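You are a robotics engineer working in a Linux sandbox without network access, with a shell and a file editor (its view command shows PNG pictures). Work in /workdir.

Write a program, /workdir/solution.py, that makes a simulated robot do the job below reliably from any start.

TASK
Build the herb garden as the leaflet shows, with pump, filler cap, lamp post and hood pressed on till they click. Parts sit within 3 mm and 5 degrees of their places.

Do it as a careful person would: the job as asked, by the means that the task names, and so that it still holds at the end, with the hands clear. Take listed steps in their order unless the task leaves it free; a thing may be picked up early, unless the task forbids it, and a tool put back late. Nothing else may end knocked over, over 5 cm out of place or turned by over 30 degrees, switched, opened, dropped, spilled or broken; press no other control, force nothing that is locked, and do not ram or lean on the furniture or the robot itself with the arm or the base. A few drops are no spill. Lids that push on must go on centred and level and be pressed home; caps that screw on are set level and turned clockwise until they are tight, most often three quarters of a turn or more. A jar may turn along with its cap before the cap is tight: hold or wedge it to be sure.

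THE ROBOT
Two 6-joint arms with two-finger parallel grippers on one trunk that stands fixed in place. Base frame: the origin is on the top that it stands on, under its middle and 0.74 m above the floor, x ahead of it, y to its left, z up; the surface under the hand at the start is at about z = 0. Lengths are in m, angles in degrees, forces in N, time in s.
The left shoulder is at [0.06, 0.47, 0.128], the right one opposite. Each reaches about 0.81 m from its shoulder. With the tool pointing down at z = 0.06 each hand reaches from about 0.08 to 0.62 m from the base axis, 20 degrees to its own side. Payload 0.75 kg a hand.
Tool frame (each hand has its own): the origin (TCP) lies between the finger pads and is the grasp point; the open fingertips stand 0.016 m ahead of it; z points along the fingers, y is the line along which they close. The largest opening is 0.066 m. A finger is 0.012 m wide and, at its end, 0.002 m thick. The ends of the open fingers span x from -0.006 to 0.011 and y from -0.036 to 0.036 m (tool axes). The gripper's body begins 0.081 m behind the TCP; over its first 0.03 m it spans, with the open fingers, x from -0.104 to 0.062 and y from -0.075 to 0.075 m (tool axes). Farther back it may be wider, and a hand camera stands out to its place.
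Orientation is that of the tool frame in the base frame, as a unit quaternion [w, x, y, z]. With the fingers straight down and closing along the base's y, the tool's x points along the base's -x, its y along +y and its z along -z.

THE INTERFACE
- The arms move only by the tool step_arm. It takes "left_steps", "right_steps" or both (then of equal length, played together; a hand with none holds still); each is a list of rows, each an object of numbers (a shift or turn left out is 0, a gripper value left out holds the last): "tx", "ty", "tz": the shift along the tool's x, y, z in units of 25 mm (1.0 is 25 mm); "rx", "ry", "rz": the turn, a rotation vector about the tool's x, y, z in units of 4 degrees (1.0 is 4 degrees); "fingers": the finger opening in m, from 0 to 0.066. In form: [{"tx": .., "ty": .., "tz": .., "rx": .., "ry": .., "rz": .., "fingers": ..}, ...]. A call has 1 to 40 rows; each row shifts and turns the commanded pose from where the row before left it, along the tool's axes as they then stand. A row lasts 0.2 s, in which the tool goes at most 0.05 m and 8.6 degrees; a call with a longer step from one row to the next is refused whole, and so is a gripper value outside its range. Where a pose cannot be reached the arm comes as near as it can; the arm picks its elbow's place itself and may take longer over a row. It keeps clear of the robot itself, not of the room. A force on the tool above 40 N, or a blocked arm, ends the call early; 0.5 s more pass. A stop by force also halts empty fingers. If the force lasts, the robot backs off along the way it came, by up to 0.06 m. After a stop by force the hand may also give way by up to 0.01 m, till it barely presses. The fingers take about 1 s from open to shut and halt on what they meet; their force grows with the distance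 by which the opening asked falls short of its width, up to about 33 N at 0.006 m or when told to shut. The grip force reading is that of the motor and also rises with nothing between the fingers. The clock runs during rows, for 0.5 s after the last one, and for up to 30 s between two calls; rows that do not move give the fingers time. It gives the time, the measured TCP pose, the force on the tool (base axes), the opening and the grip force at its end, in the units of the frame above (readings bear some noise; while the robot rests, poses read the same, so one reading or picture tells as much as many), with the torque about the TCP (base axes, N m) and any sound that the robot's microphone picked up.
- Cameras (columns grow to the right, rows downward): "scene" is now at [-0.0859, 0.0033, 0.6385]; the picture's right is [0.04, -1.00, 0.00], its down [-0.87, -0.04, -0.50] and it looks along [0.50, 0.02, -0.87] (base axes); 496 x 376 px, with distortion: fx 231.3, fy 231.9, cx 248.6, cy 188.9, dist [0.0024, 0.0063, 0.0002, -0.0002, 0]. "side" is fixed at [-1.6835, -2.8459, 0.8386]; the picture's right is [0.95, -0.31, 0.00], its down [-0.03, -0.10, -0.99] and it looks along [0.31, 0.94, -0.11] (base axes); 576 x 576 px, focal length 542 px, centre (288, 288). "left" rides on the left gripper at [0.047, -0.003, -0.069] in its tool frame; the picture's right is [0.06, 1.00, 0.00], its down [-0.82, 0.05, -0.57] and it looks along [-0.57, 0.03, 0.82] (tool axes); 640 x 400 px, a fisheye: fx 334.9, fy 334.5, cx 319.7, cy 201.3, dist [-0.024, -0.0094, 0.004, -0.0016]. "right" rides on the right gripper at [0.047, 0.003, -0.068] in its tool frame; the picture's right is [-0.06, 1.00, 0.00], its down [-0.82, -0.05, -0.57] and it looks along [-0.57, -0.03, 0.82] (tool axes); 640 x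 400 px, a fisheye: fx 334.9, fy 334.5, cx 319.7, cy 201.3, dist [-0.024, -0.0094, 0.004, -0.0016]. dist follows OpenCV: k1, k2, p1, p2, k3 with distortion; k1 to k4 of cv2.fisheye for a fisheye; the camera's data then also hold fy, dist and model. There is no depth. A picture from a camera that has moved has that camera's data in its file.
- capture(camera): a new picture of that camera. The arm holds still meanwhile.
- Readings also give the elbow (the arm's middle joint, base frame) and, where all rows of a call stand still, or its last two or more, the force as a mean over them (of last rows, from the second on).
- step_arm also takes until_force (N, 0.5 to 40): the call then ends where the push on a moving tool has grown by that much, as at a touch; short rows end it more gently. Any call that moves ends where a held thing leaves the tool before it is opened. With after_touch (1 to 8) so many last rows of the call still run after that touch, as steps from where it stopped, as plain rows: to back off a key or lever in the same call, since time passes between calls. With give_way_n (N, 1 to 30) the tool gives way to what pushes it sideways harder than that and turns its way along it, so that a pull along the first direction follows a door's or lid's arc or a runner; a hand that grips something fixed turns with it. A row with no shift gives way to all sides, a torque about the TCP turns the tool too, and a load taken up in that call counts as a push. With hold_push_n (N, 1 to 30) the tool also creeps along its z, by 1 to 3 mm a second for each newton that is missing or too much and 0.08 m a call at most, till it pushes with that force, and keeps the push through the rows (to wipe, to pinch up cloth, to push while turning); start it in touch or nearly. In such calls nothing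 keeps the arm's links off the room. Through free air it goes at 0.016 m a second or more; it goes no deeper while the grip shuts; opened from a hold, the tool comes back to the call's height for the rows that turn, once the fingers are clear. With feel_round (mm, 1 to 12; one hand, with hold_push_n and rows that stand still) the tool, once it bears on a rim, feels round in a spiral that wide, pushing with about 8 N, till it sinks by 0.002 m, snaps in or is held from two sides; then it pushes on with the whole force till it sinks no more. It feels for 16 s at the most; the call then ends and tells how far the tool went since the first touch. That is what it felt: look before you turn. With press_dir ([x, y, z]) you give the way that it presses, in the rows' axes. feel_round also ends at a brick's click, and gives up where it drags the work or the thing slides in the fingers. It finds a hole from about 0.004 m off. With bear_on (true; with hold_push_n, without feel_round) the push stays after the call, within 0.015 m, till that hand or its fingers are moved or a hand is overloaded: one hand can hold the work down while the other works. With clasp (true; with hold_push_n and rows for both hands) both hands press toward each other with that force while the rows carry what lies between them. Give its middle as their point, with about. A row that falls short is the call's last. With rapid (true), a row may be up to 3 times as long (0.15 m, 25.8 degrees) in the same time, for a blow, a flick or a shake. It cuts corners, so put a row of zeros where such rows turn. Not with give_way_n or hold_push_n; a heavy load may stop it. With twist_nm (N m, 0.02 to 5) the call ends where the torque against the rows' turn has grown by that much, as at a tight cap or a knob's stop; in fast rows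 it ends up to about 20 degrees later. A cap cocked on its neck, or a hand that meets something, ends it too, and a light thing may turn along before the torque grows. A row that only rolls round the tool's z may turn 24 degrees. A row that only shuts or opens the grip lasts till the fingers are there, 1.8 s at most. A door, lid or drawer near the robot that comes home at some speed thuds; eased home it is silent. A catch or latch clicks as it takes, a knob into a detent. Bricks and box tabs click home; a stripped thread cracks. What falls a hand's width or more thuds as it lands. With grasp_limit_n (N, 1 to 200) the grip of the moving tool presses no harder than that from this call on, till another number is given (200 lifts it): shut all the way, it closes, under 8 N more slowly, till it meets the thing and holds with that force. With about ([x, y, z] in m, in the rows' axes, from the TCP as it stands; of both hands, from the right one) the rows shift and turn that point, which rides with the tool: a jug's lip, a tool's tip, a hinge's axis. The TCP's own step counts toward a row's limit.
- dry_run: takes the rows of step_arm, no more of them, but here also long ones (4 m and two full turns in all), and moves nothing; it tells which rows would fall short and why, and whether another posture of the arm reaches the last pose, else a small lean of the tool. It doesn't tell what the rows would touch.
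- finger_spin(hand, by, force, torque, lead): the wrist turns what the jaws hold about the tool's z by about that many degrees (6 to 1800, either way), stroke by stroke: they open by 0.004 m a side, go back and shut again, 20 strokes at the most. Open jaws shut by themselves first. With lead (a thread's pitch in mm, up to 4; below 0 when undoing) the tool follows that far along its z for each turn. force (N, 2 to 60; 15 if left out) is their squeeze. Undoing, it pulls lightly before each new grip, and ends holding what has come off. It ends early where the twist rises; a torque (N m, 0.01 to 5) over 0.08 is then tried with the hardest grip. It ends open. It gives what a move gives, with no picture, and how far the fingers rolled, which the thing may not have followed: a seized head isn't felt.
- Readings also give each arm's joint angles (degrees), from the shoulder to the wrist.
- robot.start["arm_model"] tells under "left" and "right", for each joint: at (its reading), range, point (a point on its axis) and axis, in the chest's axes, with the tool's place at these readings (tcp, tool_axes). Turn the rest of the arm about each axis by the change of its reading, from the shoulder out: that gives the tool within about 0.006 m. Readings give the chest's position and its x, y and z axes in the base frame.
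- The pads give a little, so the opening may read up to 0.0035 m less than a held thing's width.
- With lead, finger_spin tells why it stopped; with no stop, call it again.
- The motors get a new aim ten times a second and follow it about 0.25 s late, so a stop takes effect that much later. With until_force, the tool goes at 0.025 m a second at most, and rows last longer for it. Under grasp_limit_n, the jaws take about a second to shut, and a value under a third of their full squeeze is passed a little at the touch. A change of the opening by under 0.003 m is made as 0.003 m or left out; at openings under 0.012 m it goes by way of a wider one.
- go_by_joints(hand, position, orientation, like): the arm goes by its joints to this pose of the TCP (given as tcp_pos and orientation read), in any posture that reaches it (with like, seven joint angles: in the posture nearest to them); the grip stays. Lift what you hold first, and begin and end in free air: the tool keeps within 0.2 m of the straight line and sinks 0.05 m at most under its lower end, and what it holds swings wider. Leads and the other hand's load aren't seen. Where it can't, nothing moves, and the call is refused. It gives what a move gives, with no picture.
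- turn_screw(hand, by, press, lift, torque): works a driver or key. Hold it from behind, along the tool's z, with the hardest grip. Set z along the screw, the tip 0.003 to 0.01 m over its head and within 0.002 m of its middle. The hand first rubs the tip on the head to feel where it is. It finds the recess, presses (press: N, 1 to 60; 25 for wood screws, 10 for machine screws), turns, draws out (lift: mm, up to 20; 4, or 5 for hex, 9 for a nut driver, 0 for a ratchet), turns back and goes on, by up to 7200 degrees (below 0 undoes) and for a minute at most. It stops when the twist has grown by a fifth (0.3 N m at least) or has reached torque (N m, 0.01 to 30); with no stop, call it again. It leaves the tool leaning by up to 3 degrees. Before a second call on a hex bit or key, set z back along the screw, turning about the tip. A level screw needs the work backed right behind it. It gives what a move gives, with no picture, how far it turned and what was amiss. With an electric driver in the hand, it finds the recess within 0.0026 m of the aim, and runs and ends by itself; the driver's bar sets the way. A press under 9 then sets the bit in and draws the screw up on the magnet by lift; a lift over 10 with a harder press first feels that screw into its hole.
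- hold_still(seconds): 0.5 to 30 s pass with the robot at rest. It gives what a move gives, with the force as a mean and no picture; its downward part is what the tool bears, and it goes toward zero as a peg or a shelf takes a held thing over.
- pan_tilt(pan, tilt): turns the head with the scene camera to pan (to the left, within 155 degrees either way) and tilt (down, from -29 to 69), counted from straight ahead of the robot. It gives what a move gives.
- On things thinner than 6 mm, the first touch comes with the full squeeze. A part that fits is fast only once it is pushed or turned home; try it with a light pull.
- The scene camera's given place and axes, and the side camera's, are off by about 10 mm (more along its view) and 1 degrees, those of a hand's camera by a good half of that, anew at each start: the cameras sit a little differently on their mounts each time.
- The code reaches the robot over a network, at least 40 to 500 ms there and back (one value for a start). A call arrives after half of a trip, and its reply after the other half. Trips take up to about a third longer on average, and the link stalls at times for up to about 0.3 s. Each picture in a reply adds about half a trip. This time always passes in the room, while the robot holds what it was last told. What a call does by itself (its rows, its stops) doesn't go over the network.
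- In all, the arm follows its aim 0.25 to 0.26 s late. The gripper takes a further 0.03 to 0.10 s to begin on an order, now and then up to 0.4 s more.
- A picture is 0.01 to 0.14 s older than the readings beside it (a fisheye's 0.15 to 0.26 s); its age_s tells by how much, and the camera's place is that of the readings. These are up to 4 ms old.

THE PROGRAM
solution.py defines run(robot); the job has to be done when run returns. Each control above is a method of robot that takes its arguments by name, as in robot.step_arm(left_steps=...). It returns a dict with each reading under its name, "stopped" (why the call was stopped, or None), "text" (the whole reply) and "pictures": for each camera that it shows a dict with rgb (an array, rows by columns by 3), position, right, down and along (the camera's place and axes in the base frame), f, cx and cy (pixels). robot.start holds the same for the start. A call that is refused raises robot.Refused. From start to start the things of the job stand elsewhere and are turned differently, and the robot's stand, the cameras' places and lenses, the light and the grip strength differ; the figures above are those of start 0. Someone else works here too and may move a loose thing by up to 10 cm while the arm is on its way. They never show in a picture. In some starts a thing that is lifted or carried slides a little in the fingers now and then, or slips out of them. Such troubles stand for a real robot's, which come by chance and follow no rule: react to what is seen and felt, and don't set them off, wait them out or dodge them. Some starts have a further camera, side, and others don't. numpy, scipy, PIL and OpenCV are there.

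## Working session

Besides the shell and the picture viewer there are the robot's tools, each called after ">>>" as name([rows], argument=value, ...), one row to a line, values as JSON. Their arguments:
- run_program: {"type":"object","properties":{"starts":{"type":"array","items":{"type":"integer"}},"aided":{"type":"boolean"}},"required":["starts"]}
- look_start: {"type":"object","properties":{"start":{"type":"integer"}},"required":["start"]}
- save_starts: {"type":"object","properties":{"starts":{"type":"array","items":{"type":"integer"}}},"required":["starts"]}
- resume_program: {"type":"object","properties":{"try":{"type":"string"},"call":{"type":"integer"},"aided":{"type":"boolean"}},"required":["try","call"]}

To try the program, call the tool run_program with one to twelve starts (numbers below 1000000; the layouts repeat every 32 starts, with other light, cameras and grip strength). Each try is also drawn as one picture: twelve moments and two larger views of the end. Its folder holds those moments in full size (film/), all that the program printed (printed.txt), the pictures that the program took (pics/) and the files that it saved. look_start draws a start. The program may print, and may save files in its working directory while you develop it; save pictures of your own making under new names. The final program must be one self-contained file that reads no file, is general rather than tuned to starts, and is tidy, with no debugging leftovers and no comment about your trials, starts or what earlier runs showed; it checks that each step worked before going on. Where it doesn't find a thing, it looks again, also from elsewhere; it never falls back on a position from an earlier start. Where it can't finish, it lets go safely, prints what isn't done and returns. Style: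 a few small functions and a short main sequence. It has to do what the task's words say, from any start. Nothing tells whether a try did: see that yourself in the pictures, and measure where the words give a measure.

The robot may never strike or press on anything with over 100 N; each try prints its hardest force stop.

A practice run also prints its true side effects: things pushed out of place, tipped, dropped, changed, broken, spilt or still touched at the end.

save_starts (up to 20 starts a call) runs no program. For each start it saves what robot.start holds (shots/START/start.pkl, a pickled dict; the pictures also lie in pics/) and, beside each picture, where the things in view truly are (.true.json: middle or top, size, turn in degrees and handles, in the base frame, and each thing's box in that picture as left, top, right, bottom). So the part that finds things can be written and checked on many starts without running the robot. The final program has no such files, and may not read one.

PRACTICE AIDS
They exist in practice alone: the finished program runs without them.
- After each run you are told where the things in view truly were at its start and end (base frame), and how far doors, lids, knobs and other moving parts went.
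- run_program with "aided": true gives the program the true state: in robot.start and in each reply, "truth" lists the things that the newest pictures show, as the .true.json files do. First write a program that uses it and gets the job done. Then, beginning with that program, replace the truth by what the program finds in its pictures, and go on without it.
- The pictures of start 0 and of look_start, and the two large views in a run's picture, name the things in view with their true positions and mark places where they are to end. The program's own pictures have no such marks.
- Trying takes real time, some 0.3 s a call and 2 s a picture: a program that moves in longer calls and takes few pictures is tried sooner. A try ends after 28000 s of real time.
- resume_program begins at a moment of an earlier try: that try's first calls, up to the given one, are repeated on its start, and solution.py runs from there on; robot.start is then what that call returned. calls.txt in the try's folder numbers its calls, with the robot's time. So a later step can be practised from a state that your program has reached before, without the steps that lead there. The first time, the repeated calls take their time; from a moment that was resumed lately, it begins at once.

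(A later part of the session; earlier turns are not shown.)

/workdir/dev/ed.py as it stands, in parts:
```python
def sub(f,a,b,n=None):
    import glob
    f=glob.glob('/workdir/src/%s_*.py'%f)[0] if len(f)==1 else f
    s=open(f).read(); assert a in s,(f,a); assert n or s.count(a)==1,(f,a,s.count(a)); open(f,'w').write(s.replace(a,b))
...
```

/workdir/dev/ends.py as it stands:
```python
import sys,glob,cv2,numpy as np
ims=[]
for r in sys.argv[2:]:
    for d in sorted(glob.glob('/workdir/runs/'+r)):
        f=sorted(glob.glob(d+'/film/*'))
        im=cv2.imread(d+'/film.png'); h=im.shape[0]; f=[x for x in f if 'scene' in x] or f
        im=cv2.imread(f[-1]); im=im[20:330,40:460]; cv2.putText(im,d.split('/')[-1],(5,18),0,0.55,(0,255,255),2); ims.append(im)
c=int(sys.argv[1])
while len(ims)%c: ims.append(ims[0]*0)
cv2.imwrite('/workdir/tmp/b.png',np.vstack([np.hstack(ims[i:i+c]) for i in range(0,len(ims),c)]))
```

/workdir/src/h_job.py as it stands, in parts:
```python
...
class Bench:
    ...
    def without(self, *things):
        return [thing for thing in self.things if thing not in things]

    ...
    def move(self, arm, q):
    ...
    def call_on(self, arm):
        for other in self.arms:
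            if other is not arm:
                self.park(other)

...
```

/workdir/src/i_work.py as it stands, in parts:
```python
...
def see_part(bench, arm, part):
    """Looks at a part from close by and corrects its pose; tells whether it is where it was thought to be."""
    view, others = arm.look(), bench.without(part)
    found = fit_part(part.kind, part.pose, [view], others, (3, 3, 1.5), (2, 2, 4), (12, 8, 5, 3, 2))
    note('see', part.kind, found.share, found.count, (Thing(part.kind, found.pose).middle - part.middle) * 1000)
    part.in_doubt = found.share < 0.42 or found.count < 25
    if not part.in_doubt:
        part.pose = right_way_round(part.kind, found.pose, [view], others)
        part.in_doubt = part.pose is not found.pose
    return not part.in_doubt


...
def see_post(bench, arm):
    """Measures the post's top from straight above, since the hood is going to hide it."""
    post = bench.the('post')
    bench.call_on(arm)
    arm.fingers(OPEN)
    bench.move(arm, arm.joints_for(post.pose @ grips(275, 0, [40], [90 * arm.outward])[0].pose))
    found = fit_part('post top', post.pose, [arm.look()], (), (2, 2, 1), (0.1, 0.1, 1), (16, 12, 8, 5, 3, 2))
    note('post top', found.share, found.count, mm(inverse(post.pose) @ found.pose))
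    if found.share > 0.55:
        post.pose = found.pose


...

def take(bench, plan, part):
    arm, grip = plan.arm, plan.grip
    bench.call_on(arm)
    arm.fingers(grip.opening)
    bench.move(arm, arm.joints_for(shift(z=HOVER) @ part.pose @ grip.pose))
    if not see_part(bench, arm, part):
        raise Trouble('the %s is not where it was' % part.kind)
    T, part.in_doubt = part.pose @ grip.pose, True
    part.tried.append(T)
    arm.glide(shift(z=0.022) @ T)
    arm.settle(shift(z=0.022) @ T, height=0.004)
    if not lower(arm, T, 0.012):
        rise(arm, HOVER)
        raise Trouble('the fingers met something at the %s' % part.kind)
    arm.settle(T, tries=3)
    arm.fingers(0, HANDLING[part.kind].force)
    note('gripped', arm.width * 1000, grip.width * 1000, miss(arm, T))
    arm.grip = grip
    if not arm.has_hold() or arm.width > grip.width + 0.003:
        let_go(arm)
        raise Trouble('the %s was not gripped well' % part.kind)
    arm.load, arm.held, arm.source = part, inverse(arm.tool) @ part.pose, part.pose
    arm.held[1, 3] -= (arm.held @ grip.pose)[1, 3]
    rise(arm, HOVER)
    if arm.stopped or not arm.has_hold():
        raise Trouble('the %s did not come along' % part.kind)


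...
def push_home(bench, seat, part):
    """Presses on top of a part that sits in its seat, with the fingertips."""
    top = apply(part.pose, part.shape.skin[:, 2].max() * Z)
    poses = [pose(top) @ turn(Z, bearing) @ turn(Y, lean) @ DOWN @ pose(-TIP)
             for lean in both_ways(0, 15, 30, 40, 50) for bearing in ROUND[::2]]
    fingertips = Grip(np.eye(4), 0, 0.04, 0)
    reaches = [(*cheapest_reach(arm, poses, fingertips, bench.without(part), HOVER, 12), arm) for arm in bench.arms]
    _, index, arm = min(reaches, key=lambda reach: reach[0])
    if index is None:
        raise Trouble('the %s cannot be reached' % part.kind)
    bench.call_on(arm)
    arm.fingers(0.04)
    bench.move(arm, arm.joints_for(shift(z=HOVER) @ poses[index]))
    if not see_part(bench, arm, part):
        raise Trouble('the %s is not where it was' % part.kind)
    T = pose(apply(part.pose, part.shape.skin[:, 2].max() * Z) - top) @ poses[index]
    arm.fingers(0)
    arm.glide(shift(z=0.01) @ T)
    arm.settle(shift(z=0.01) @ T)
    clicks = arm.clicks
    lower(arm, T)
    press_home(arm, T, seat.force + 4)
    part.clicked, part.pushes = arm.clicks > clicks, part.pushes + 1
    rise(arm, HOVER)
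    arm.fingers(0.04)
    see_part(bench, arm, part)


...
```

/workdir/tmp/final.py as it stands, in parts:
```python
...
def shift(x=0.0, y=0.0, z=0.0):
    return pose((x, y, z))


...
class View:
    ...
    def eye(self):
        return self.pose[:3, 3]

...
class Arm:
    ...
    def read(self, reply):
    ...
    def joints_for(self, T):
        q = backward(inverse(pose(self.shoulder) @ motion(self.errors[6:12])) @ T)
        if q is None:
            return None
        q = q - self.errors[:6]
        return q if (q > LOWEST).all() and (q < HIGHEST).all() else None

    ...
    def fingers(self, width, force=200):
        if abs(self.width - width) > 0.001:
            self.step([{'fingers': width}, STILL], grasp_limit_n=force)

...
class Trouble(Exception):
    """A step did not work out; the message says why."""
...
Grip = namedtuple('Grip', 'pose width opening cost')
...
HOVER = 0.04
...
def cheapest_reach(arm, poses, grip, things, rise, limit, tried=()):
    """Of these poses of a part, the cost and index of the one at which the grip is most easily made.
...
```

```bash
cd /workdir; python dev/show.py 025_start145 2 1.0 0 398 402 419 415 && echo ok; cat src/f_plan.py
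```

```text
ok


# ---------------------------------------------------------------- keeping clear

DOWN = pose(axes=np.diag([-1.0, 1.0, -1.0]))
AMPLE = 0.03


@lru_cache(None)
def hand_shape(width):
    """The gripper in its tool frame, opened by so many millimetres."""
    shape = Shape(2)
    sections = [(-29, 29, 7.3, 42, -81), (-29, 29, 7.3, 42, -58), (-18.4, 21, 4.7, 22, -30), (-1.5, 8.5, 0, 2, 16.6)]
    for side in (1, -1):
        rings = [rectangle(x0, x1, *sorted([side * (width / 2 + y0), side * (width / 2 + y1)]), z)
                 for x0, x1, y0, y1, z in sections]
        for low, high, spacing in zip(rings, rings[1:], (0.008, 0.005, 0.002)):
            shape.spacing = spacing
            shape.loft(low, high, drawn='')
    shape.spacing = 0.006
    shape.box(-36, 36, -75, 75, -115, -81, drawn='').box(-40, 35, -35, 35, -190, -115, drawn='')
    shape.box(29, 62, -18, 18, -95, -62, drawn='')
    return shape.loft(rectangle(-113, -40, -22, 22, -140), rectangle(-104, -95, -22, 22, -94), drawn='')


def gap(shape, T, things, least=AMPLE):
    """The distance of a shape at this pose from the nearest of the things, if that is under least."""
    points, back = apply(T, shape.skin), inverse(T)
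    for thing in things:
        near = points[np.linalg.norm(points - thing.middle, axis=1) < thing.radius + AMPLE]
        if len(near):
            distance = thing.shape.distance(apply(inverse(thing.pose), near)).min()
            if distance < 0.02 and thing.radius < 0.3:
                distance = min(distance, shape.distance(apply(back @ thing.pose, thing.shape.skin)).min())
            least = min(least, distance)
    return least


def links_gap(arm, q, things, hand):
    """The distance of the arm's links from the tall things, and of its hand from its own upper arm and foot."""
    true = q + arm.errors[:6]
    R, T = spin(2, true[0]) @ spin(1, true[1]), forward(true)
    corner, elbow, wrist = R[:, 2] * UPPER_ARM[2], R @ UPPER_ARM, T[:3, 3] - HAND * T[:3, 2]
    points = np.vstack([corner + 0.055 * R[:, 1], corner - 0.055 * R[:, 1], corner, np.linspace(elbow, wrist, 7)])
    points, radii = apply(pose(arm.shoulder) @ motion(arm.errors[6:12]), points), [0.02] * 2 + [0.042] * 8
    links = min((thing.shape.distance(apply(inverse(thing.pose), points)) - radii).min() for thing in things
                if thing.middle[2] > 0.09)
    x, y, z = apply(forward(q), hand.skin).T
    foot = np.maximum(np.hypot(x, y) - 0.114, z + 0.045).min()
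    skin = apply(T, hand.skin) @ R
    skin[:, 2] -= np.clip(skin[:, 2], 0, UPPER_ARM[2])
    return min(links, foot, np.linalg.norm(skin, axis=1).min() - 0.04)


def room_at(arm, q, things, width, loaded=True):
    T, hand = arm.tool_at(q), hand_shape(round(1000 * width))
    least = gap(hand, T, things, links_gap(arm, q, things, hand))
    if loaded and arm.load:
        least = gap(arm.load.shape, T @ arm.held, things, least)
    return min(least, AMPLE)


def strain(q):
    """Grows as the joints near their limits, where no correction would be left."""
    if q is None:
        return np.inf
    margin = np.minimum(q - LOWEST, HIGHEST - q) / [1, 1, 2, 1, 1, 1]
    return np.inf if margin.min() < 3 else float((20 / margin ** 2).sum() + 0.3 * (q[3] / 100) ** 2)


def span(a, b):
    """About how far the hand and its load travel between two sets of joint angles."""
    return np.linalg.norm(np.radians(a - b) * [0.5, 0.45, 0.35, 0.2, 0.2, 0.12])


def exits(arm, q):
    """Joint angles that lie straight up from these, or back along the fingers."""
    T, heights = arm.tool_at(q), (0.04, 0.09, 0.15, 0.22)
    poses = [shift(z=height) @ T for height in heights] + [T @ shift(z=-back) for back in (0.05, 0.1)]
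    folded = [np.maximum(q - height * np.array([0, 70, 60, 0, 0, 0]), LOWEST) for height in heights[1:]]
    return [q for q in map(arm.joints_for, poses) if q is not None] + folded


def link_up(trees, clear, tries):
    """A clear way from one tree of ways to the other; failing a direct one, the trees grow at random."""
    pairs = [a + b[::-1] for a in trees[0] for b in trees[1]], [len(a) for a in trees[0] for _ in trees[1]]
    for way, k in sorted(zip(*pairs), key=lambda pair: sum(map(span, pair[0], pair[0][1:]))):
        if clear(way[k - 1], way[k]):
            return way
    random = np.random.default_rng(0)
    for k in range(tries):
        tree, other = trees[k % 2], trees[1 - k % 2]
        branch = tree[random.integers(len(tree))]
        q = np.clip(branch[-1] + random.normal(size=6) * [15, 15, 15, 25, 20, 35], LOWEST, HIGHEST)
        if clear(branch[-1], q):
            tree.append(branch + [q])
            for way in sorted(other, key=lambda way: span(way[-1], q))[:3]:
                if clear(q, way[-1]):
                    return (tree[-1] + way[::-1])[::-1 if k % 2 else 1]
    return None


def route(arm, goal, things):
    """A way by the joints to the goal that keeps the arm and its load clear of the things, and by how much."""
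    ends = [(q, room_at(arm, q, things, arm.width) - 0.002) for q in (arm.q, goal)]

    def clear(a, b):
        for q in np.random.default_rng(0).permutation(np.linspace(a, b, 2 + int(span(a, b) / (wanted + 0.006)))):
            needed = min(wanted, *(room + 0.2 * max(0, span(q, end) - 0.05) for end, room in ends))
            if room_at(arm, q, things, arm.width) < needed:
                return False
        return True

    for wanted, tries in ((0.022, 0), (0.012, 150), (0.005, 300), (0.002, 300)):
        way = link_up([[[end]] + [[end, q] for q in exits(arm, end) if clear(end, q)] for end, _ in ends], clear, tries)
        if way:
            return [q for a, b in zip(way, way[1:]) for q in np.linspace(a, b, 9)[1:]], wanted
    raise Trouble('there is no free way for the %s arm' % arm.side)


def viewpoint(arm, target, distance, things, near, earlier=(), apart=25):
    """Joint angles, as close to near as may be, from which the camera sees the target between the open fingers."""
    offset = shift(distance * 0.375 - 0.047, 0, 0.068 - distance * 0.927)
    options = []
    for tilt in (0, 15, 30, 45, 60):
        for bearing in range(0, 360, 30 if tilt else 360):
            leaning = pose(target) @ turn(Z, bearing) @ turn(Y, tilt) @ turn(Z, -bearing)
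            for roll in range(0, 360, 30):
                T = leaning @ turn(Z, roll) @ DOWN @ offset
                q = arm.joints_for(T)
                sight = target - (T @ arm.drawn_mount)[:3, 3]
                if strain(q) < 2 and angle(sight, -Z) < 62 and all(angle(sight, target - view.eye) > apart for view in earlier):
                    options.append((np.linalg.norm((q - near) * [1.5, 1.5, 1, 1, 1, 0.5]), q, sight))
    for _, q, sight in sorted(options, key=lambda option: option[0]):
        line = target - np.linspace(0.3, 1, 12)[:, None] * sight
        if room_at(arm, q, things, OPEN) > 0.015 and all(
                thing.shape.distance(apply(inverse(thing.pose), line)).min() > 0.008 for thing in things):
            return q
    return None


# ---------------------------------------------------------------- grasps

ROUND = tuple(range(0, 360, 15))
Grip = namedtuple('Grip', 'pose width opening cost')
Plan = namedtuple('Plan', 'cost arm grip goal')


def grips(height, width, leans, bearings=(0,), cost=0.0, rolls=(0,), past=4, slack=12, at=(0, 0)):
    """Grasps with the fingertips just past a point of the part, leaning about the line of closing."""
    point, tips = pose(np.array([*at, height]) / 1000), pose(past / 1000 * Z - TIP)
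    return [Grip(point @ turn(Z, bearing) @ turn(Y, lean) @ DOWN @ turn(Z, roll) @ tips, width / 1000,
                 min(OPEN, (width + slack) / 1000), cost) for bearing in bearings for lean in leans for roll in rolls]


def both_ways(*leans):
    return sorted({sign * lean for lean in leans for sign in (1, -1)})


ANY_LEAN = both_ways(0, 12, 24, 36, 45, 54, 63, 75, 90, 105, 120, 135, 150, 165) + [180]
# For a plug that lies in a tight corner: shallow grasps, and those from end to end.
LAST_RESORTS = (grips(27, 26, both_ways(63, 75, 90, 105, 120), (0, 7.5), 2.5, past=-1, slack=8)
                + [grip for past in (4, -1, -5) for grip in grips(29, 58, [90], [0], 3 - past / 4, (90, -90), past)])
Handling = namedtuple('Handling', 'grips alike force rests')

# For each kind: its grasps, the turns about its upright that leave it looking the same, the grip force,
# and the tilts at which it can be set down.
HANDLING = {
    'pump': Handling(grips(21, 40, ANY_LEAN) + grips(12, 40, ANY_LEAN, cost=0.5) + grips(19, 30, ANY_LEAN, [90], 0.3),
                     (0, 180), 200, (0, 90)),
    'float': Handling(grips(78, 6, ANY_LEAN) + grips(24, 18, ANY_LEAN, cost=1), ROUND, 200, (0, 90)),
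    'deck': Handling(grips(24, 32, both_ways(0, 15, 22, 30, 38), ROUND), (0,), 200, (0,)),
    'cap': Handling(grips(9.5, 39, ANY_LEAN) + grips(4.5, 39, ANY_LEAN, cost=0.5), ROUND, 200, (0, 90)),
    'pot': Handling(grips(47, 47, ANY_LEAN) + grips(20, 33, ANY_LEAN, cost=1), ROUND, 15, (0, 78)),
    'plug': Handling(grips(50, 28.4, ANY_LEAN) + grips(30, 26, ANY_LEAN, cost=1) + LAST_RESORTS, ROUND, 6, (0, 87)),
    'dome': Handling(grips(19, 54, ANY_LEAN), ROUND, 10, (0, 90)),
    'post': Handling(grips(140, 24, (55, 62, 70)) + grips(140, 24, (55, 62, 70), cost=1, past=1)
                     + grips(140, 14, (55, 62, 70), [90]), (0, 180), 200, (90,)),
    'hood': Handling([grip for side in (1, -1) for grip in grips(8, 50, (26, 32, 38, 44), [90 * side], at=(-76, 23 * side))],
                     (0,), 200, (0,)),
}
# Grasps that serve only to move a long part to where it can be taken properly.
MAKESHIFTS = {
    'float': [grip for height in (10, 28, 45, 60) for grip in grips(height, 18 if height < 35 else 6, ANY_LEAN, cost=1, slack=8)],
    'post': [grip for height in range(50, 231, 30) for width, bearing in ((24, 0), (14, 90))
             for grip in grips(height, width, both_ways(*range(45, 136, 15)), [bearing], 1 + abs(height - 140) / 30, past=1)],
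    'hood': grips(9, 24, both_ways(0, 15), (0, 180), 1, at=(-32, 0)) + [
        grip for y in both_ways(35, 70) for grip in grips(9, 50, both_ways(0, 15, 30, 45), (90, 270), abs(y) / 30, at=(-76, y))],
}
HOVER = 0.04


def reach_cost(arm, T, width, things, rise, limit):
    """How awkward it is to bring the open hand straight down to this pose; infinite if it cannot be done."""
    path = [arm.joints_for(T)]
    cost = strain(path[0])
    if cost < limit:
        path += [arm.joints_for(shift(z=height) @ T) for height in (0.015, rise)]
        cost = max(strain(q) for q in path)
    least = AMPLE
    for q in path:
        if cost + 0.006 / least >= limit:
            return np.inf
        least = min(least, room_at(arm, q, things, width, loaded=False))
        if least < 0.0012:
            return np.inf
    return cost + 0.006 / least


def cheapest_reach(arm, poses, grip, things, rise, limit, tried=()):
    """Of these poses of a part, the cost and index of the one at which the grip is most easily made.

    Poses of the tool that were tried in vain count as harder."""
    best, tools = (limit, None), np.array(poses) @ grip.pose
    slopes = 8 * tools[:, 2, 1] ** 2 + 1.5 * (1 + tools[:, 2, 2])
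    for T in tried:
        slopes += 1.5 * (np.abs((tools - T) * [1, 1, 1, 20]).max((1, 2)) < 0.3)
    usable = np.flatnonzero((tools[:, 2, 2] < -0.2) & (slopes < min(limit, 5)))
    for _, index in sorted((strain(arm.joints_for(tools[k])) + slopes[k], k) for k in usable)[:16]:
        cost = slopes[index] + reach_cost(arm, tools[index], grip.opening, things, rise, best[0] - slopes[index])
        if cost < best[0]:
            best = cost, index
    return best


def ways_to_take(arms, part, things, makeshifts=()):
    """The grasps that can be made on the part as it lies, easiest first."""
    handling, ways = HANDLING[part.kind], []
    turned = np.array([turn(Z, degrees) for degrees in handling.alike])
    for arm in arms:
        for grip in [*handling.grips, *makeshifts]:
            cost, index = cheapest_reach(arm, part.pose @ turned, grip, things, HOVER, 10, part.tried)
            if index is not None:
                ways.append(Plan(grip.cost + cost, arm, grip._replace(pose=turned[index] @ grip.pose), None))
    return sorted(ways, key=lambda way: way.cost)


def plan_move(ways, goals, things, rise=HOVER):
    """Of these ways to take a part, the easiest that brings it to one of the goal poses, or None."""
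    best = Plan(16, None, None, None)
    for way in ways:
        cost, index = cheapest_reach(way.arm, goals, way.grip, things, rise, best.cost - way.cost)
        if index is not None:
            best = way._replace(cost=way.cost + cost, goal=goals[index])
    return best if best.arm else None


def free_spots(arm, radius, things):
    """Places on the board or the bench, handy for this arm, with the most room round them."""
    board = next(thing for thing in things if thing.kind == 'board')
    spots = np.array([(x, y * arm.outward, 0) for x in np.arange(0.12, 0.62, 0.015) for y in np.arange(0.2, 0.54, 0.015)])
    outside = (np.abs(apply(inverse(board.pose), spots)) - board.shape.skin.max(0))[:, :2].max(1)
    spots[:, 2] = BOARD_TOP * (outside < 0)
    room = np.min([thing.shape.distance(apply(inverse(thing.pose), spots + height * Z)) - radius - hand
                   for height, hand in ((0.005, 0), (0.03, 0), (0.2, 0.07))
                   for thing in things if thing is not board and thing.middle[2] > 0], 0)
    costs = 0.02 / np.clip(room, 1e-4, 0.07) + 5 * np.abs(np.linalg.norm((spots - arm.shoulder)[:, :2], axis=1) - 0.39)
    costs[(np.abs(outside) < radius + 0.004) | (room < 0.008)] = np.inf
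    chosen = []
    while len(chosen) < 5 and costs.min() < np.inf:
        chosen.append(spots[np.argmin(costs)])
        costs[np.linalg.norm(spots - chosen[-1], axis=1) < 0.05] = np.inf
    return chosen


def resting_poses(part, spot, tilt, yaws):
    """The poses in which the part lies on a spot with its top tilted so far towards these bearings."""
    rolls = [0] if tilt % 180 == 0 else range(0, 360, 90) if part.kind == 'pump' else HANDLING[part.kind].alike
    poses = []
    for roll in rolls:
        lying = turn(Y, tilt) @ turn(Z, roll) @ pose(-part.centre)
        lying = shift(z=0.0005 - apply(lying, part.shape.skin)[:, 2].min()) @ lying
        poses += [pose(spot) @ turn(Z, yaw) @ lying for yaw in yaws]
    return poses


def plans_to_rest(ways, part, things, tilt, yaws=ROUND):
    """Plans that set the part down in the open, tilted so far towards these bearings from the shoulder's."""
    for arm in dict.fromkeys(way.arm for way in ways):
        for spot in free_spots(arm, min(part.radius, 0.06), things):
            goals = resting_poses(part, spot, tilt, np.add(yaws, heading(arm.shoulder - spot)))
            if part.radius > 0.06:
                goals = [T for T in goals if gap(part.shape, shift(z=0.01) @ T, things) > 0.008]
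            plan = goals and plan_move([way for way in ways if way.arm is arm], goals, things)
            if plan:
                yield plan


def plan_rest(ways, part, things, goals):
    """A plan to set the part down so that it can go on to a goal, or at least be stood up; else to get it out."""
    tilts, others = HANDLING[part.kind].rests, []
    sectors = (-20, -40), (20, 40), (-60, -80), (60, 80), (100, 120, 140), (-100, -120, -140), (-160, 160, 180)
    for tilt in tilts:
        for yaws in sectors if tilt or len(tilts) == 1 else [ROUND]:
            for plan in plans_to_rest(ways, part, things, tilt, yaws):
                after = ways_to_take([plan.arm], Thing(part.kind, plan.goal), things)
                if (not goals or plan_move(after, goals, things)
                        or tilt != tilts[0] and any(plans_to_rest(after, part, things, 0))):
                    return plan
                others.append(plan)
    others += plans_to_rest(ways, part, things, 180) if part.pose[2, 2] < -0.7 else []
    return next((plan for plan in others if np.linalg.norm((plan.goal - part.pose)[:3, 3]) > 0.05), None)
```

View /workdir/tmp/a.png

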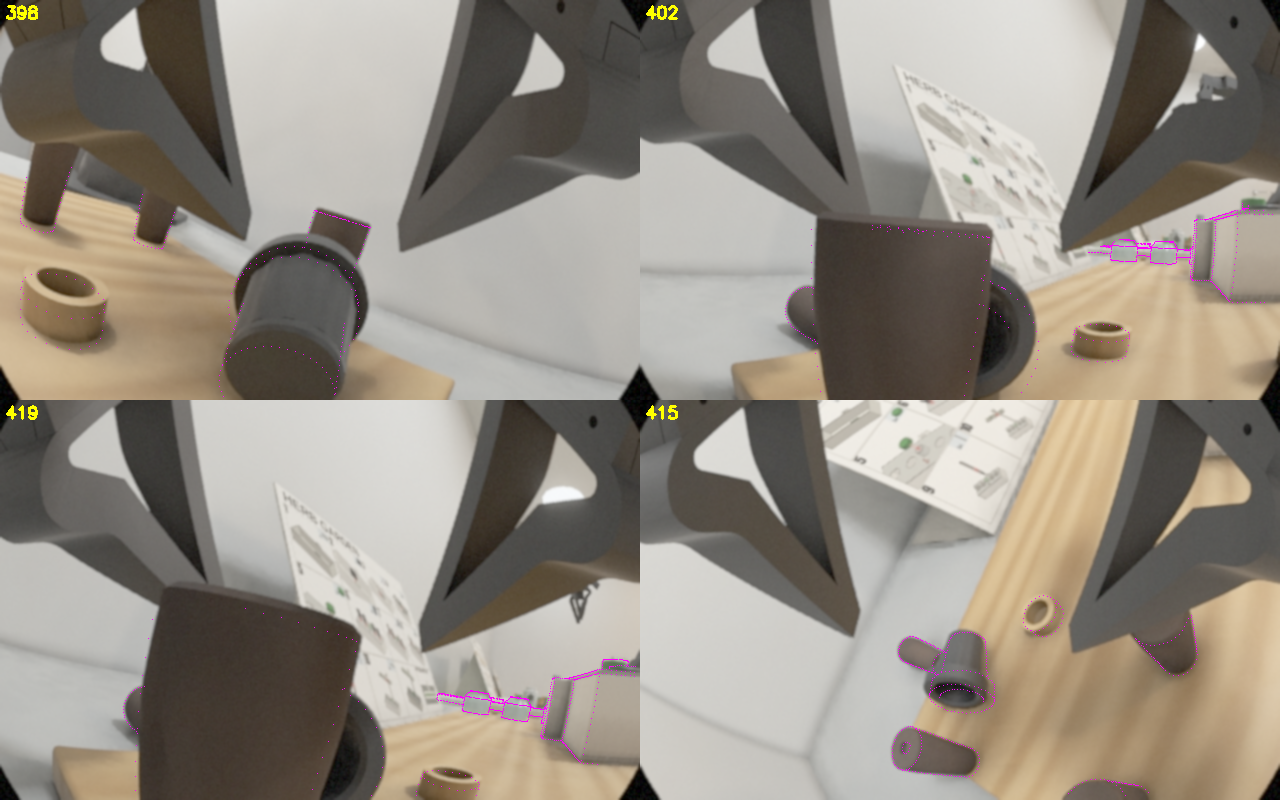

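```bash
cd /workdir; cp -r src tmp/src_c10a; cat dev/mk; cat dev/aid.py | head -60; cat > tmp/e.py <<'EOF'
exec(open('/workdir/dev/ed.py').read())
sub('i',"""    part.in_doubt = found.share < 0.42 or found.count < 25
""","""    part.in_doubt = found.count < 10 or found.share < (0.8 if found.count < 25 else 0.42)
""")
sub('i','''def take(bench, plan, part):
    arm, grip = plan.arm, plan.grip
    bench.call_on(arm)
    arm.fingers(grip.opening)
    bench.move(arm, arm.joints_for(shift(z=HOVER) @ part.pose @ grip.pose))
    if not see_part(bench, arm, part):
        raise Trouble('the %s is not where it was' % part.kind)
''','''def approach(bench, arm, part, T, opening):
    """Brings the opened hand over a pose at the part, and makes sure by sight that the part is there."""
    bench.call_on(arm)
    arm.fingers(opening)
    bench.move(arm, arm.joints_for(shift(z=HOVER) @ T))
    if not see_part(bench, arm, part):
        part.tried.append(T)
        raise Trouble('the %s is not to be seen where it was' % part.kind)


def take(bench, plan, part):
    arm, grip = plan.arm, plan.grip
    approach(bench, arm, part, part.pose @ grip.pose, grip.opening)
''')
sub('i','''    fingertips = Grip(np.eye(4), 0, 0.04, 0)
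    reaches = [(*cheapest_reach(arm, poses, fingertips, bench.without(part), HOVER, 12), arm) for arm in bench.arms]
''','''    fingertips, things = Grip(np.eye(4), 0, 0.04, 0), bench.without(part)
    reaches = [(*cheapest_reach(arm, poses, fingertips, things, HOVER, 12, part.tried), arm) for arm in bench.arms]
''')
sub('i','''    bench.call_on(arm)
    arm.fingers(0.04)
    bench.move(arm, arm.joints_for(shift(z=HOVER) @ poses[index]))
    if not see_part(bench, arm, part):
        raise Trouble('the %s is not where it was' % part.kind)
''','''    approach(bench, arm, part, poses[index], fingertips.opening)
''')
sub('i','''    arm.fingers(0.04)
    see_part(bench, arm, part)
''','''    arm.fingers(fingertips.opening)
    see_part(bench, arm, part)
''')
EOF
python tmp/e.py; diff tmp/src_c10a/i_work.py src/i_work.py | head -80; for s in 140 141 142 143 144 146 147 148 149 150 151; do echo -n "$s:$(grep -c 'heard: snap' runs/025_start$s/log.txt) "; done; echo; python dev/ends.py 4 '025_*'; python dev/z4.py '025_*' | cut -c1-220
```

```text
#!/bin/bash
# mk            -> fresh logged build;  mk RUN i -> resume after seat i
cd /workdir; if [ -n "$1" ]; then echo "def run(robot): resumed(robot,'$1',$2)" > dev/r.py; grep "CHECKPOINT s$2\$" runs/$1/log.txt; else : > dev/r.py; fi
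dev/build.sh dev/head.py dev/aid.py dev/x5.py dev/r.py
KINDS={'level float':'float','pot deck':'deck','net pot':'pot','seed plug':'plug','seedling dome':'dome','water pump':'pump','filler cap':'cap','lamp post':'post','lamp hood':'hood'}
HALF={'float':44,'deck':17,'pot':25.5,'plug':29,'dome':20,'pump':23,'cap':7,'post':125,'hood':11}
def true_pose(t):
    k=KINDS[t['name']]
    T=pose(t['centre'])@turn(Z,t['yaw'])@turn(X,t['tilt'])
    if k in('pump','deck'): T=T@turn(Z,90)
    return k,T@shift(z=-HALF[k]/1000)
def aided_bench(robot):
    global ROBOT,BENCH
    ROBOT=Logged(robot); BENCH=b=Bench(ROBOT)
    f=truth_of('level float')[0]['centre']
    b.tank=b.add('tank',shift(f[0]-0.1553,f[1]-0.300,BOARD_TOP))
    b.board=b.add('board',b.tank.pose@shift(0.0902,-0.0053,-BOARD_TOP)); b.add('leaflet',shift(0.52,b.tank.pose[1,3],0))
    for t in ROBOT.truth: b.add(*true_pose(t))
    b.add('post',shift(0.2195,b.tank.pose[1,3]-0.275,0.028)@turn(Y,90))
    return b
def say_truth(part,label=''):
    c=[(np.linalg.norm(np.array(t['centre'])-part.middle),t) for t in ROBOT.truth if KINDS.get(t['name'])==part.kind]
    if c:
        t=min(c,key=lambda x:x[0])[1]; log('   truth',label,part.kind,'rel tank',(np.array(t['centre'])-BENCH.tank.pose[:3,3])*1000,'foot',(t['foot_top_z'][0]-BOARD_TOP)*1000,'yaw',t['yaw'],'tilt',t['tilt'],'belief-truth',(apply(part.pose,[0,0,HALF[part.kind]/1000])-t['centre'])*1000)
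def miss(arm,T): return (apply(arm.tool,TIP)-apply(T,TIP))*1000
50c50
<     part.in_doubt = found.share < 0.42 or found.count < 25
---
>     part.in_doubt = found.count < 10 or found.share < (0.8 if found.count < 25 else 0.42)
114,115c114,115
< def take(bench, plan, part):
<     arm, grip = plan.arm, plan.grip
---
> def approach(bench, arm, part, T, opening):
>     """Brings the opened hand over a pose at the part, and makes sure by sight that the part is there."""
117,118c117,118
<     arm.fingers(grip.opening)
<     bench.move(arm, arm.joints_for(shift(z=HOVER) @ part.pose @ grip.pose))
---
>     arm.fingers(opening)
>     bench.move(arm, arm.joints_for(shift(z=HOVER) @ T))
120c120,126
<         raise Trouble('the %s is not where it was' % part.kind)
---
>         part.tried.append(T)
>         raise Trouble('the %s is not to be seen where it was' % part.kind)
> 
> 
> def take(bench, plan, part):
>     arm, grip = plan.arm, plan.grip
>     approach(bench, arm, part, part.pose @ grip.pose, grip.opening)
230,231c236,237
<     fingertips = Grip(np.eye(4), 0, 0.04, 0)
<     reaches = [(*cheapest_reach(arm, poses, fingertips, bench.without(part), HOVER, 12), arm) for arm in bench.arms]
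---
>     fingertips, things = Grip(np.eye(4), 0, 0.04, 0), bench.without(part)
>     reaches = [(*cheapest_reach(arm, poses, fingertips, things, HOVER, 12, part.tried), arm) for arm in bench.arms]
235,239c241
<     bench.call_on(arm)
<     arm.fingers(0.04)
<     bench.move(arm, arm.joints_for(shift(z=HOVER) @ poses[index]))
<     if not see_part(bench, arm, part):
<         raise Trouble('the %s is not where it was' % part.kind)
---
>     approach(bench, arm, part, poses[index], fingertips.opening)
249c251
<     arm.fingers(0.04)
---
>     arm.fingers(fingertips.opening)
140:4 141:4 142:4 143:4 144:4 146:4 147:4 148:4 149:4 150:4 151:4 
level float 11 median [-43.   0.] sd [0.72 0.45] max from tank 2.24 max from deck 44.01 tilt max 0.0 z 66.0 66.0
pot deck 11 median [0. 0.] sd [0.75 0.75] max from tank 2.00 max from deck 0.00 tilt max 0.0 z 100.0 100.0
water pump 11 median [15.  0.] sd [0.57 0.29] max from tank 2.00 max from deck 16.03 tilt max 0.0 z 45.0 45.0
filler cap 11 median [0. 0.] sd [0.75 0.75] max from tank 2.00 max from deck 0.00 tilt max 0.0 z 113.0 113.0
net pot 44 median [0. 0.] sd [0.67 0.62] max from tank 1.41 max from deck 2.24 tilt max 0.0 z 81.0 81.0
   sorted tank [1.   1.   1.41 1.41 1.41 1.41 1.41 1.41] deck [1.41 1.41 1.41 1.41 1.41 2.   2.24 2.24] tilts [0. 0. 0. 0. 0. 0.]
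seed plug 44 median [0. 0.] sd [0.77 0.85] max from tank 2.24 max from deck 2.24 tilt max 0.0 z 88.0 88.0
   sorted tank [1.41 1.41 1.41 2.   2.   2.   2.24 2.24] deck [2.   2.   2.24 2.24 2.24 2.24 2.24 2.24] tilts [0. 0. 0. 0. 0. 0.]
seedling dome 44 median [0. 0.] sd [0.69 0.61] max from tank 2.00 max from deck 2.24 tilt max 0.0 z 115.0 115.0
   sorted tank [1.   1.41 1.41 1.41 1.41 1.41 1.41 2.  ] deck [2.   2.   2.   2.   2.24 2.24 2.24 2.24] tilts [0. 0. 0. 0. 0. 0.]
{'name': 'level float', 'centre': [0.411, 0.299, 0.06], 'size': [0.018, 0.018, 0.088], 'yaw': -90.0, 'tilt': 0, 'foot_top_z': [0.016, 0.104]}
net pot []
seed plug [(143, 56, -1, 2, 'deck', -1, 1), (146, -56, 2, -1, 'deck', 2, 0)]
seedling dome []
```

View /workdir/tmp/b.png

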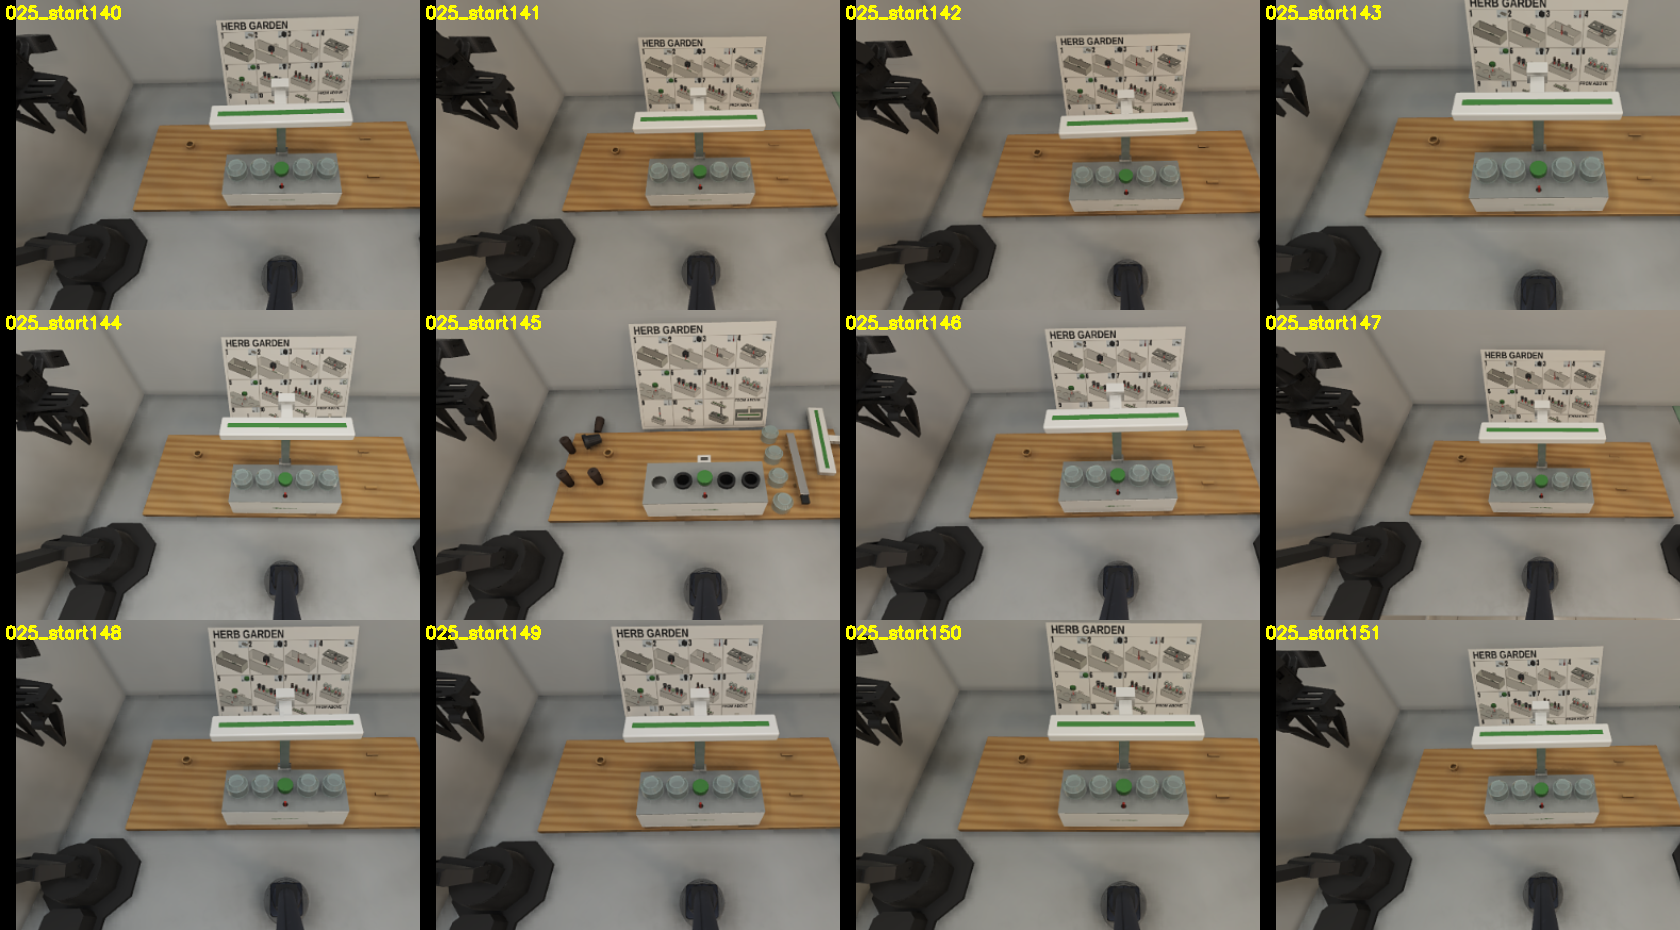

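```bash
cd /workdir; cat src/a_geom.py src/b_kin.py src/e_arm.py
```

```text
import math
import re
from collections import Counter, namedtuple
from functools import lru_cache

import numpy as np
import cv2
from numpy.linalg import inv as inverse
from scipy.ndimage import gaussian_filter, maximum_filter
from scipy.spatial.transform import Rotation

X, Y, Z = np.eye(3)


# ---------------------------------------------------------------- poses

def unit(v):
    v = np.asarray(v, float)
    return v / (np.linalg.norm(v, axis=-1, keepdims=True) + 1e-12)


def pose(position=(0, 0, 0), axes=None):
    T = np.eye(4)
    T[:3, 3] = position
    if axes is not None:
        T[:3, :3] = axes
    return T


def shift(x=0.0, y=0.0, z=0.0):
    return pose((x, y, z))


def turn(axis, degrees):
    k = unit(axis)
    K = np.array([[0, -k[2], k[1]], [k[2], 0, -k[0]], [-k[1], k[0], 0]])
    a = np.radians(degrees)
    return pose(axes=np.eye(3) + np.sin(a) * K + (1 - np.cos(a)) * K @ K)


def apply(T, points):
    return np.asarray(points) @ T[:3, :3].T + T[:3, 3]


def motion(step):
    """The pose for a shift (m) and a rotation vector (rad)."""
    return pose(step[:3], cv2.Rodrigues(np.array(step[3:6], float))[0])


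def step_of(T):
    return np.r_[T[:3, 3], Rotation.from_matrix(T[:3, :3]).as_rotvec()]


def angle(u, v):
    return np.degrees(np.arccos(np.clip(unit(u) @ unit(v), -1, 1)))


def heading(v):
    return np.degrees(np.arctan2(v[1], v[0]))


def frame(position, z, y):
    """The pose with this z axis and its y axis as near as can be to y."""
    z = unit(z)
    y = unit(y - (y @ z) * z)
    return pose(position, np.column_stack([np.cross(y, z), y, z]))


# ---------------------------------------------------------------- arm kinematics

UPPER_ARM, FOREARM, HAND = np.array([0.0595, 0, 0.3]), 0.3, 0.2
FLANGE = np.array([[0, 0, 1.0], [0, 1, 0], [-1, 0, 0]])
LOWEST = np.array([-165, -95, 12, -160, 14, -165.0])
HIGHEST = np.array([165, 66, 168, 160, 119, 165.0])


def spin(axis, degrees):
    """The rotation matrix about axis 0, 1 or 2."""
    c, s = math.cos(math.radians(degrees)), math.sin(math.radians(degrees))
    return np.array(([[1, 0, 0], [0, c, -s], [0, s, c]], [[c, 0, s], [0, 1, 0], [-s, 0, c]],
                     [[c, -s, 0], [s, c, 0], [0, 0, 1]])[axis])


def forward(q):
    """The tool's pose seen from the shoulder, for six joint angles."""
    R = spin(2, q[0]) @ spin(1, q[1])
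    elbow = R @ UPPER_ARM
    R = R @ spin(1, q[2] - 90)
    wrist = elbow + FOREARM * R[:, 0]
    R = R @ spin(0, q[3]) @ spin(1, q[4]) @ spin(0, q[5]) @ FLANGE
    return pose(wrist + HAND * R[:, 2], R)


def backward(T):
    """The joint angles for a tool pose seen from the shoulder, or None beyond reach."""
    x, y, z = T[:3, 3] - HAND * T[:3, 2]
    out, upper = math.hypot(x, y), math.hypot(UPPER_ARM[0], UPPER_ARM[2])
    span, crank = math.hypot(out, z), math.atan2(UPPER_ARM[0], UPPER_ARM[2])
    if not 0.1 < span < upper + FOREARM:
        return None
    rise = math.atan2(z, out) + math.acos((upper ** 2 + span ** 2 - FOREARM ** 2) / (2 * upper * span))
    bend = math.acos((upper ** 2 + FOREARM ** 2 - span ** 2) / (2 * upper * FOREARM))
    q = np.degrees([math.atan2(y, x), math.pi / 2 - crank - rise, crank + math.pi - bend])
    M = (spin(2, q[0]) @ spin(1, q[1] + q[2] - 90)).T @ T[:3, :3] @ FLANGE.T
    wrist = math.atan2(M[1, 0], -M[2, 0]), math.acos(max(-1, min(1, M[0, 0]))), math.atan2(M[0, 1], M[0, 2])
    return np.concatenate([q, np.degrees(wrist)])


def jacobian(q):
    """The tool's shift (m) and turn (rad) in base axes per degree of each joint."""
    T = forward(q)
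    J = np.array([step_of(inverse(T) @ forward(q + 0.01 * e)) for e in np.eye(6)]).T / 0.01
    return np.vstack([T[:3, :3] @ J[:3], T[:3, :3] @ J[3:]])


def rows_along(path):
    """The rows of step_arm that lead the tool through these joint angles."""
    poses = [forward(q) for q in path]
    steps = [step_of(inverse(a) @ b) / ([0.025] * 3 + [np.radians(4)] * 3) for a, b in zip(poses, poses[1:])]
    return [dict(zip(('tx', 'ty', 'tz', 'rx', 'ry', 'rz'), map(float, step))) for step in steps]


# ---------------------------------------------------------------- the arms

OPEN = 0.066
STILL = {'tx': 0.0}
TIP = np.array([0.0035, 0, 0.0166])
STIFFNESS = np.array([100, 270, 370, 55, 130, 30.0])
READING_DOUBT = doubt(0.5, 0.08)
MOUNT_DOUBT = doubt([3.7, 3.7, 7], 0.45)
ERROR_SIZES = np.r_[2, 1, 1, 3, 3, 3, 0.014, 0.014, 0.004, [0.005] * 3, np.sqrt(np.diag(MOUNT_DOUBT))]
FINGER = np.array([[8.45, 0, 16.6], [-1.45, 0, 16.7], [-18.35, 4.67, -30], [-28, 7.3, -56], [-28, 60, -56],
                   [29, 60, -50], [29, 40, -38], [17.75, 22, -30], [8.45, 1.97, 16.6]]) / 1000


def finger_outline(width):
    """The edges of both fingers that their camera sees."""
    shape = Shape(2.5, dark=5, gloom=0)
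    for side in (1, -1):
        corners = (FINGER + [0, width / 2, 0]) * [1, side, 1]
        for a, b, start, end in ((0, 1, 0.1, 0.9), (1, 2, 0.04, 0.8), (7, 8, 0.3, 0.96)):
            a, b = corners[a], corners[b]
            to_eye = unit([0.047, 0, -0.068] - a)
            out = side * unit(np.cross(b - a, to_eye))
            shape.edge(a + start * (b - a), a + end * (b - a), unit(out + 2 * to_eye), unit(out - 2 * to_eye))
    return shape


def lag(q, way):
    """How far the motors' aim leads the joints that have just turned this way (0: they stand midway)."""
    elbow = 0.306 * math.sin(math.radians(q[1] + 11.2))
    hand = HAND * forward(np.r_[0, q[1:]])[:3, 2]
    middle = [0, -0.81 - 2.8 * elbow - 1.1 * hand[0], -0.39, 2.3 * hand[1], -hand[0], 0]
    return middle + way * np.array([0.16, 0.87 + 1.45 * elbow, 0.41, 0.15, 0.2, 0.16])


def paced(path, stride):
    """The path of joint angles resampled, with a soft start and end; stride is the longest step in metres."""
    poses = [forward(q) for q in path]
    steps = np.array([step_of(inverse(a) @ b) for a, b in zip(poses, poses[1:])])
    sizes = np.max([np.linalg.norm(steps[:, :3], axis=1), 0.28 * np.linalg.norm(steps[:, 3:], axis=1),
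                    0.004 * np.abs(np.diff(path, axis=0)).max(1)], 0)
    gone = np.r_[0, np.cumsum(sizes + 1e-9)]
    count = int(gone[-1] / stride) + 3 if gone[-1] > 0.004 else 1
    speeds = np.minimum(np.minimum(np.arange(count), np.arange(count)[::-1]) + 1, 3)
    marks = gone[-1] * np.cumsum(speeds) / speeds.sum()
    return list(np.array([np.interp(marks, gone, joint) for joint in np.array(path).T]).T)


class Arm:
    """One arm. Its true geometry is learnt from what its camera sees of its own fingers and of the tank."""

    def __init__(self, robot, side):
        self.robot, self.side, self.outward = robot, side, 1 if side == 'left' else -1
        self.signs = np.array([-1, 1, 1, -1, 1, -1]) if side == 'left' else np.ones(6)
        self.shoulder = np.add(robot.start['chest position'], robot.start['arm_model'][side]['point'][1])
        along, right = [-0.574, 0.0346 * self.outward, 0.8182], [0.0603 * self.outward, 0.9982, 0]
        self.drawn_mount = frame([0.047, -0.003 * self.outward, -0.0682], along, np.cross(along, right))
        self.errors, self.error_doubt = np.zeros(18), np.diag(ERROR_SIZES ** 2)
        self.sightings = []
        self.load, self.grip, self.held, self.source = None, None, np.eye(4), None
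        self.white, self.clicks = None, 0
        self.read(robot.start)
        self.aim = self.q + lag(self.q, 0)

    def read(self, reply):
        q = np.delete(reply[self.side + '_joint angles'], 2) * self.signs
        T = pose(reply[self.side + '_tcp_pos'] - self.shoulder,
                 Rotation.from_quat(np.roll(reply[self.side + '_orientation'], -1)).as_matrix())
        other = backward(T)
        self.q = q if other is None or np.abs(other - q).max() > 0.4 else (q + other) / 2
        self.width, self.force = reply[self.side + '_gripper_width'], np.array(reply[self.side + '_ft_force'])
        self.stopped = reply['stopped']
        self.clicks += len(re.findall(r'heard:.*(snap|click)', reply['text']))
        if self.load:
            self.load.pose = self.tool @ self.held

    def tool_at(self, q, errors=None):
        errors = self.errors if errors is None else errors
        return pose(self.shoulder) @ motion(errors[6:12]) @ forward(q + errors[:6])

    @property
    def tool(self):
        return self.tool_at(self.q)

    def mount(self, errors=None):
        return self.drawn_mount @ motion((self.errors if errors is None else errors)[12:])

    def joints_for(self, T):
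        q = backward(inverse(pose(self.shoulder) @ motion(self.errors[6:12])) @ T)
        if q is None:
            return None
        q = q - self.errors[:6]
        return q if (q > LOWEST).all() and (q < HIGHEST).all() else None

    # -- seeing

    def capture(self):
        return View(self.robot.capture(camera=self.side)['pictures'][self.side])

    def look(self):
        return self.placed(self.capture())

    def placed(self, view):
        view.q, view.pose = self.q, self.tool @ self.mount()
        for side in (1, -1):
            view.cover(apply(self.tool, (FINGER + [0, self.width / 2, 0]) * [1, side, 1]), 5)
        return view

    def expected(self, q, target, errors):
        """Where the camera should see a target; without one, where it should see the fingers."""
        return inverse(self.mount(errors)) @ (np.eye(4) if target is None else inverse(self.tool_at(q, errors)) @ target)

    def misfit(self, q, target, seen):
        """How far a sighting is from what is expected, and how that changes with the arm's errors."""
        misses = np.array([step_of(inverse(seen) @ self.expected(q, target, self.errors + 1e-3 * ERROR_SIZES * nudge))
                           for nudge in np.vstack([np.zeros(18), np.eye(18)])])
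        return misses[0], (misses[1:] - misses[0]).T / (1e-3 * ERROR_SIZES)

    def learn(self, view, shape, target):
        """Improves the arm's geometry from a shape of known pose in the view; tells whether it was found."""
        expected = self.expected(self.q, target, self.errors)
        J = self.misfit(self.q, target, expected)[1]
        noise = READING_DOUBT / (25 if target is None else 1)
        covariance = J @ self.error_doubt @ J.T + noise
        found = fit(shape, view.pose @ expected, [view], 4 * covariance, (12, 8, 5, 3, 2))
        if found.share < 0.97 and np.trace(covariance[:3, :3]) > 0.003 ** 2:
            found = max(found, fit_from_afar(shape, view.pose @ expected, view, 1.3 * covariance), key=lambda f: f.share)
        if found.share < 0.6 or found.count < 50:
            return False
        weight = np.linalg.solve(np.eye(6) + found.information @ noise, found.information)
        self.sightings.append((self.q, target, inverse(view.pose) @ found.pose, weight))
        for _ in range(3 if len(self.sightings) < 16 else 1):
            H, g = np.diag(ERROR_SIZES ** -2.0), self.errors / ERROR_SIZES ** 2
            for *sighting, weight in self.sightings:
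                miss, J = self.misfit(*sighting)
                weight = weight / (1 + miss @ weight @ miss / 30 * (len(self.sightings) > 12))
                H, g = H + J.T @ weight @ J, g + J.T @ weight @ miss
            self.errors, self.error_doubt = self.errors - np.linalg.solve(H, g), inverse(H)
        return True

    def calibrate_on(self, tank):
        """Takes a picture and learns from the fingers and the tank in it."""
        view = self.capture()
        if self.learn(view, finger_outline(self.width), None):
            self.learn(self.placed(view), tank.shape, tank.pose)
        return self.placed(view)

    # -- moving

    def step(self, rows, **options):
        self.read(self.robot.step_arm(**{self.side + '_steps': rows}, **options))

    def send(self, aims, **options):
        path = [self.aim]
        for aim in aims:
            step = step_of(inverse(forward(path[-1])) @ forward(aim))
            parts = 1 + int(max(np.linalg.norm(step[:3]) / 0.046, np.linalg.norm(step[3:]) / 0.135))
            path += list(np.linspace(path[-1], aim, parts + 1)[1:])
        rows = rows_along(path) + [STILL] * 2
        for some in np.array_split(rows, 1 + (len(rows) - 1) // 40):
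            self.step(list(some), **options)
            if self.stopped:
                break
        self.aim = self.q.copy() if self.stopped else path[-1]

    def follow(self, path, stride=0.03, free=True):
        """Moves through these joint angles, leading each joint by what its friction holds back."""
        start, path = self.q, paced([self.q] + list(path), stride)
        aims, way = [], np.zeros(6)
        for before, q in zip([start] + path, path):
            way = np.where(np.abs(q - before) > 0.02, np.sign(q - before), way)
            aims.append(q + lag(q, way))
        self.send(aims)
        if free and not self.stopped:
            lead, low, high = self.aim - self.q, lag(self.q, -1), lag(self.q, 1)
            moved = (self.q - path[max(0, len(path) - 4)] if len(path) > 3 else self.q - start) * way > 0.08
            self.aim += 0.7 * (np.where(moved, lag(self.q, way), np.clip(lead, low, high)) - lead)

    def line(self, start, end):
        """The joint angles along the straight way between two poses, or None where the arm cannot go."""
        step = step_of(inverse(start) @ end)
        count = 1 + int(max(np.linalg.norm(step[:3]) / 0.015, np.linalg.norm(step[3:]) / 0.1))
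        path = [self.joints_for(start @ motion(step * k / count)) for k in range(1, count + 1)]
        return None if any(q is None for q in path) else path

    def glide(self, T, stride=0.012, free=True):
        path = self.line(self.tool, T)
        if path is None:
            raise Trouble('out of reach')
        self.follow(path, stride, free)

    def settle(self, T, across=0.001, height=0.0015, tries=5):
        """Corrects the pose till the fingertips are where they are meant to be."""
        for _ in range(tries):
            miss = apply(self.tool, TIP) - apply(T, TIP)
            if np.hypot(*miss[:2]) < across and abs(miss[2]) < height:
                break
            self.glide(T)

    def short_of(self, T):
        """How far the fingertips are above where they would be in this pose."""
        return apply(self.tool, TIP)[2] - apply(T, TIP)[2]

    def press(self, T, force):
        """Bears straight down with about this force, keeping over the pose T."""
        q = self.joints_for(shift(z=self.short_of(T)) @ T)
        q = self.q if q is None else q
        lead = -force * np.degrees(np.degrees(jacobian(q)[2])) / STIFFNESS
        self.send([q + lag(q, np.clip(lead / 0.3, -1, 1)) + lead])

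    def fingers(self, width, force=200):
        if abs(self.width - width) > 0.001:
            self.step([{'fingers': width}, STILL], grasp_limit_n=force)

    def has_hold(self):
        return self.width > max(0.002, self.grip.width - 0.006)


class Trouble(Exception):
    """A step did not work out; the message says why."""
```

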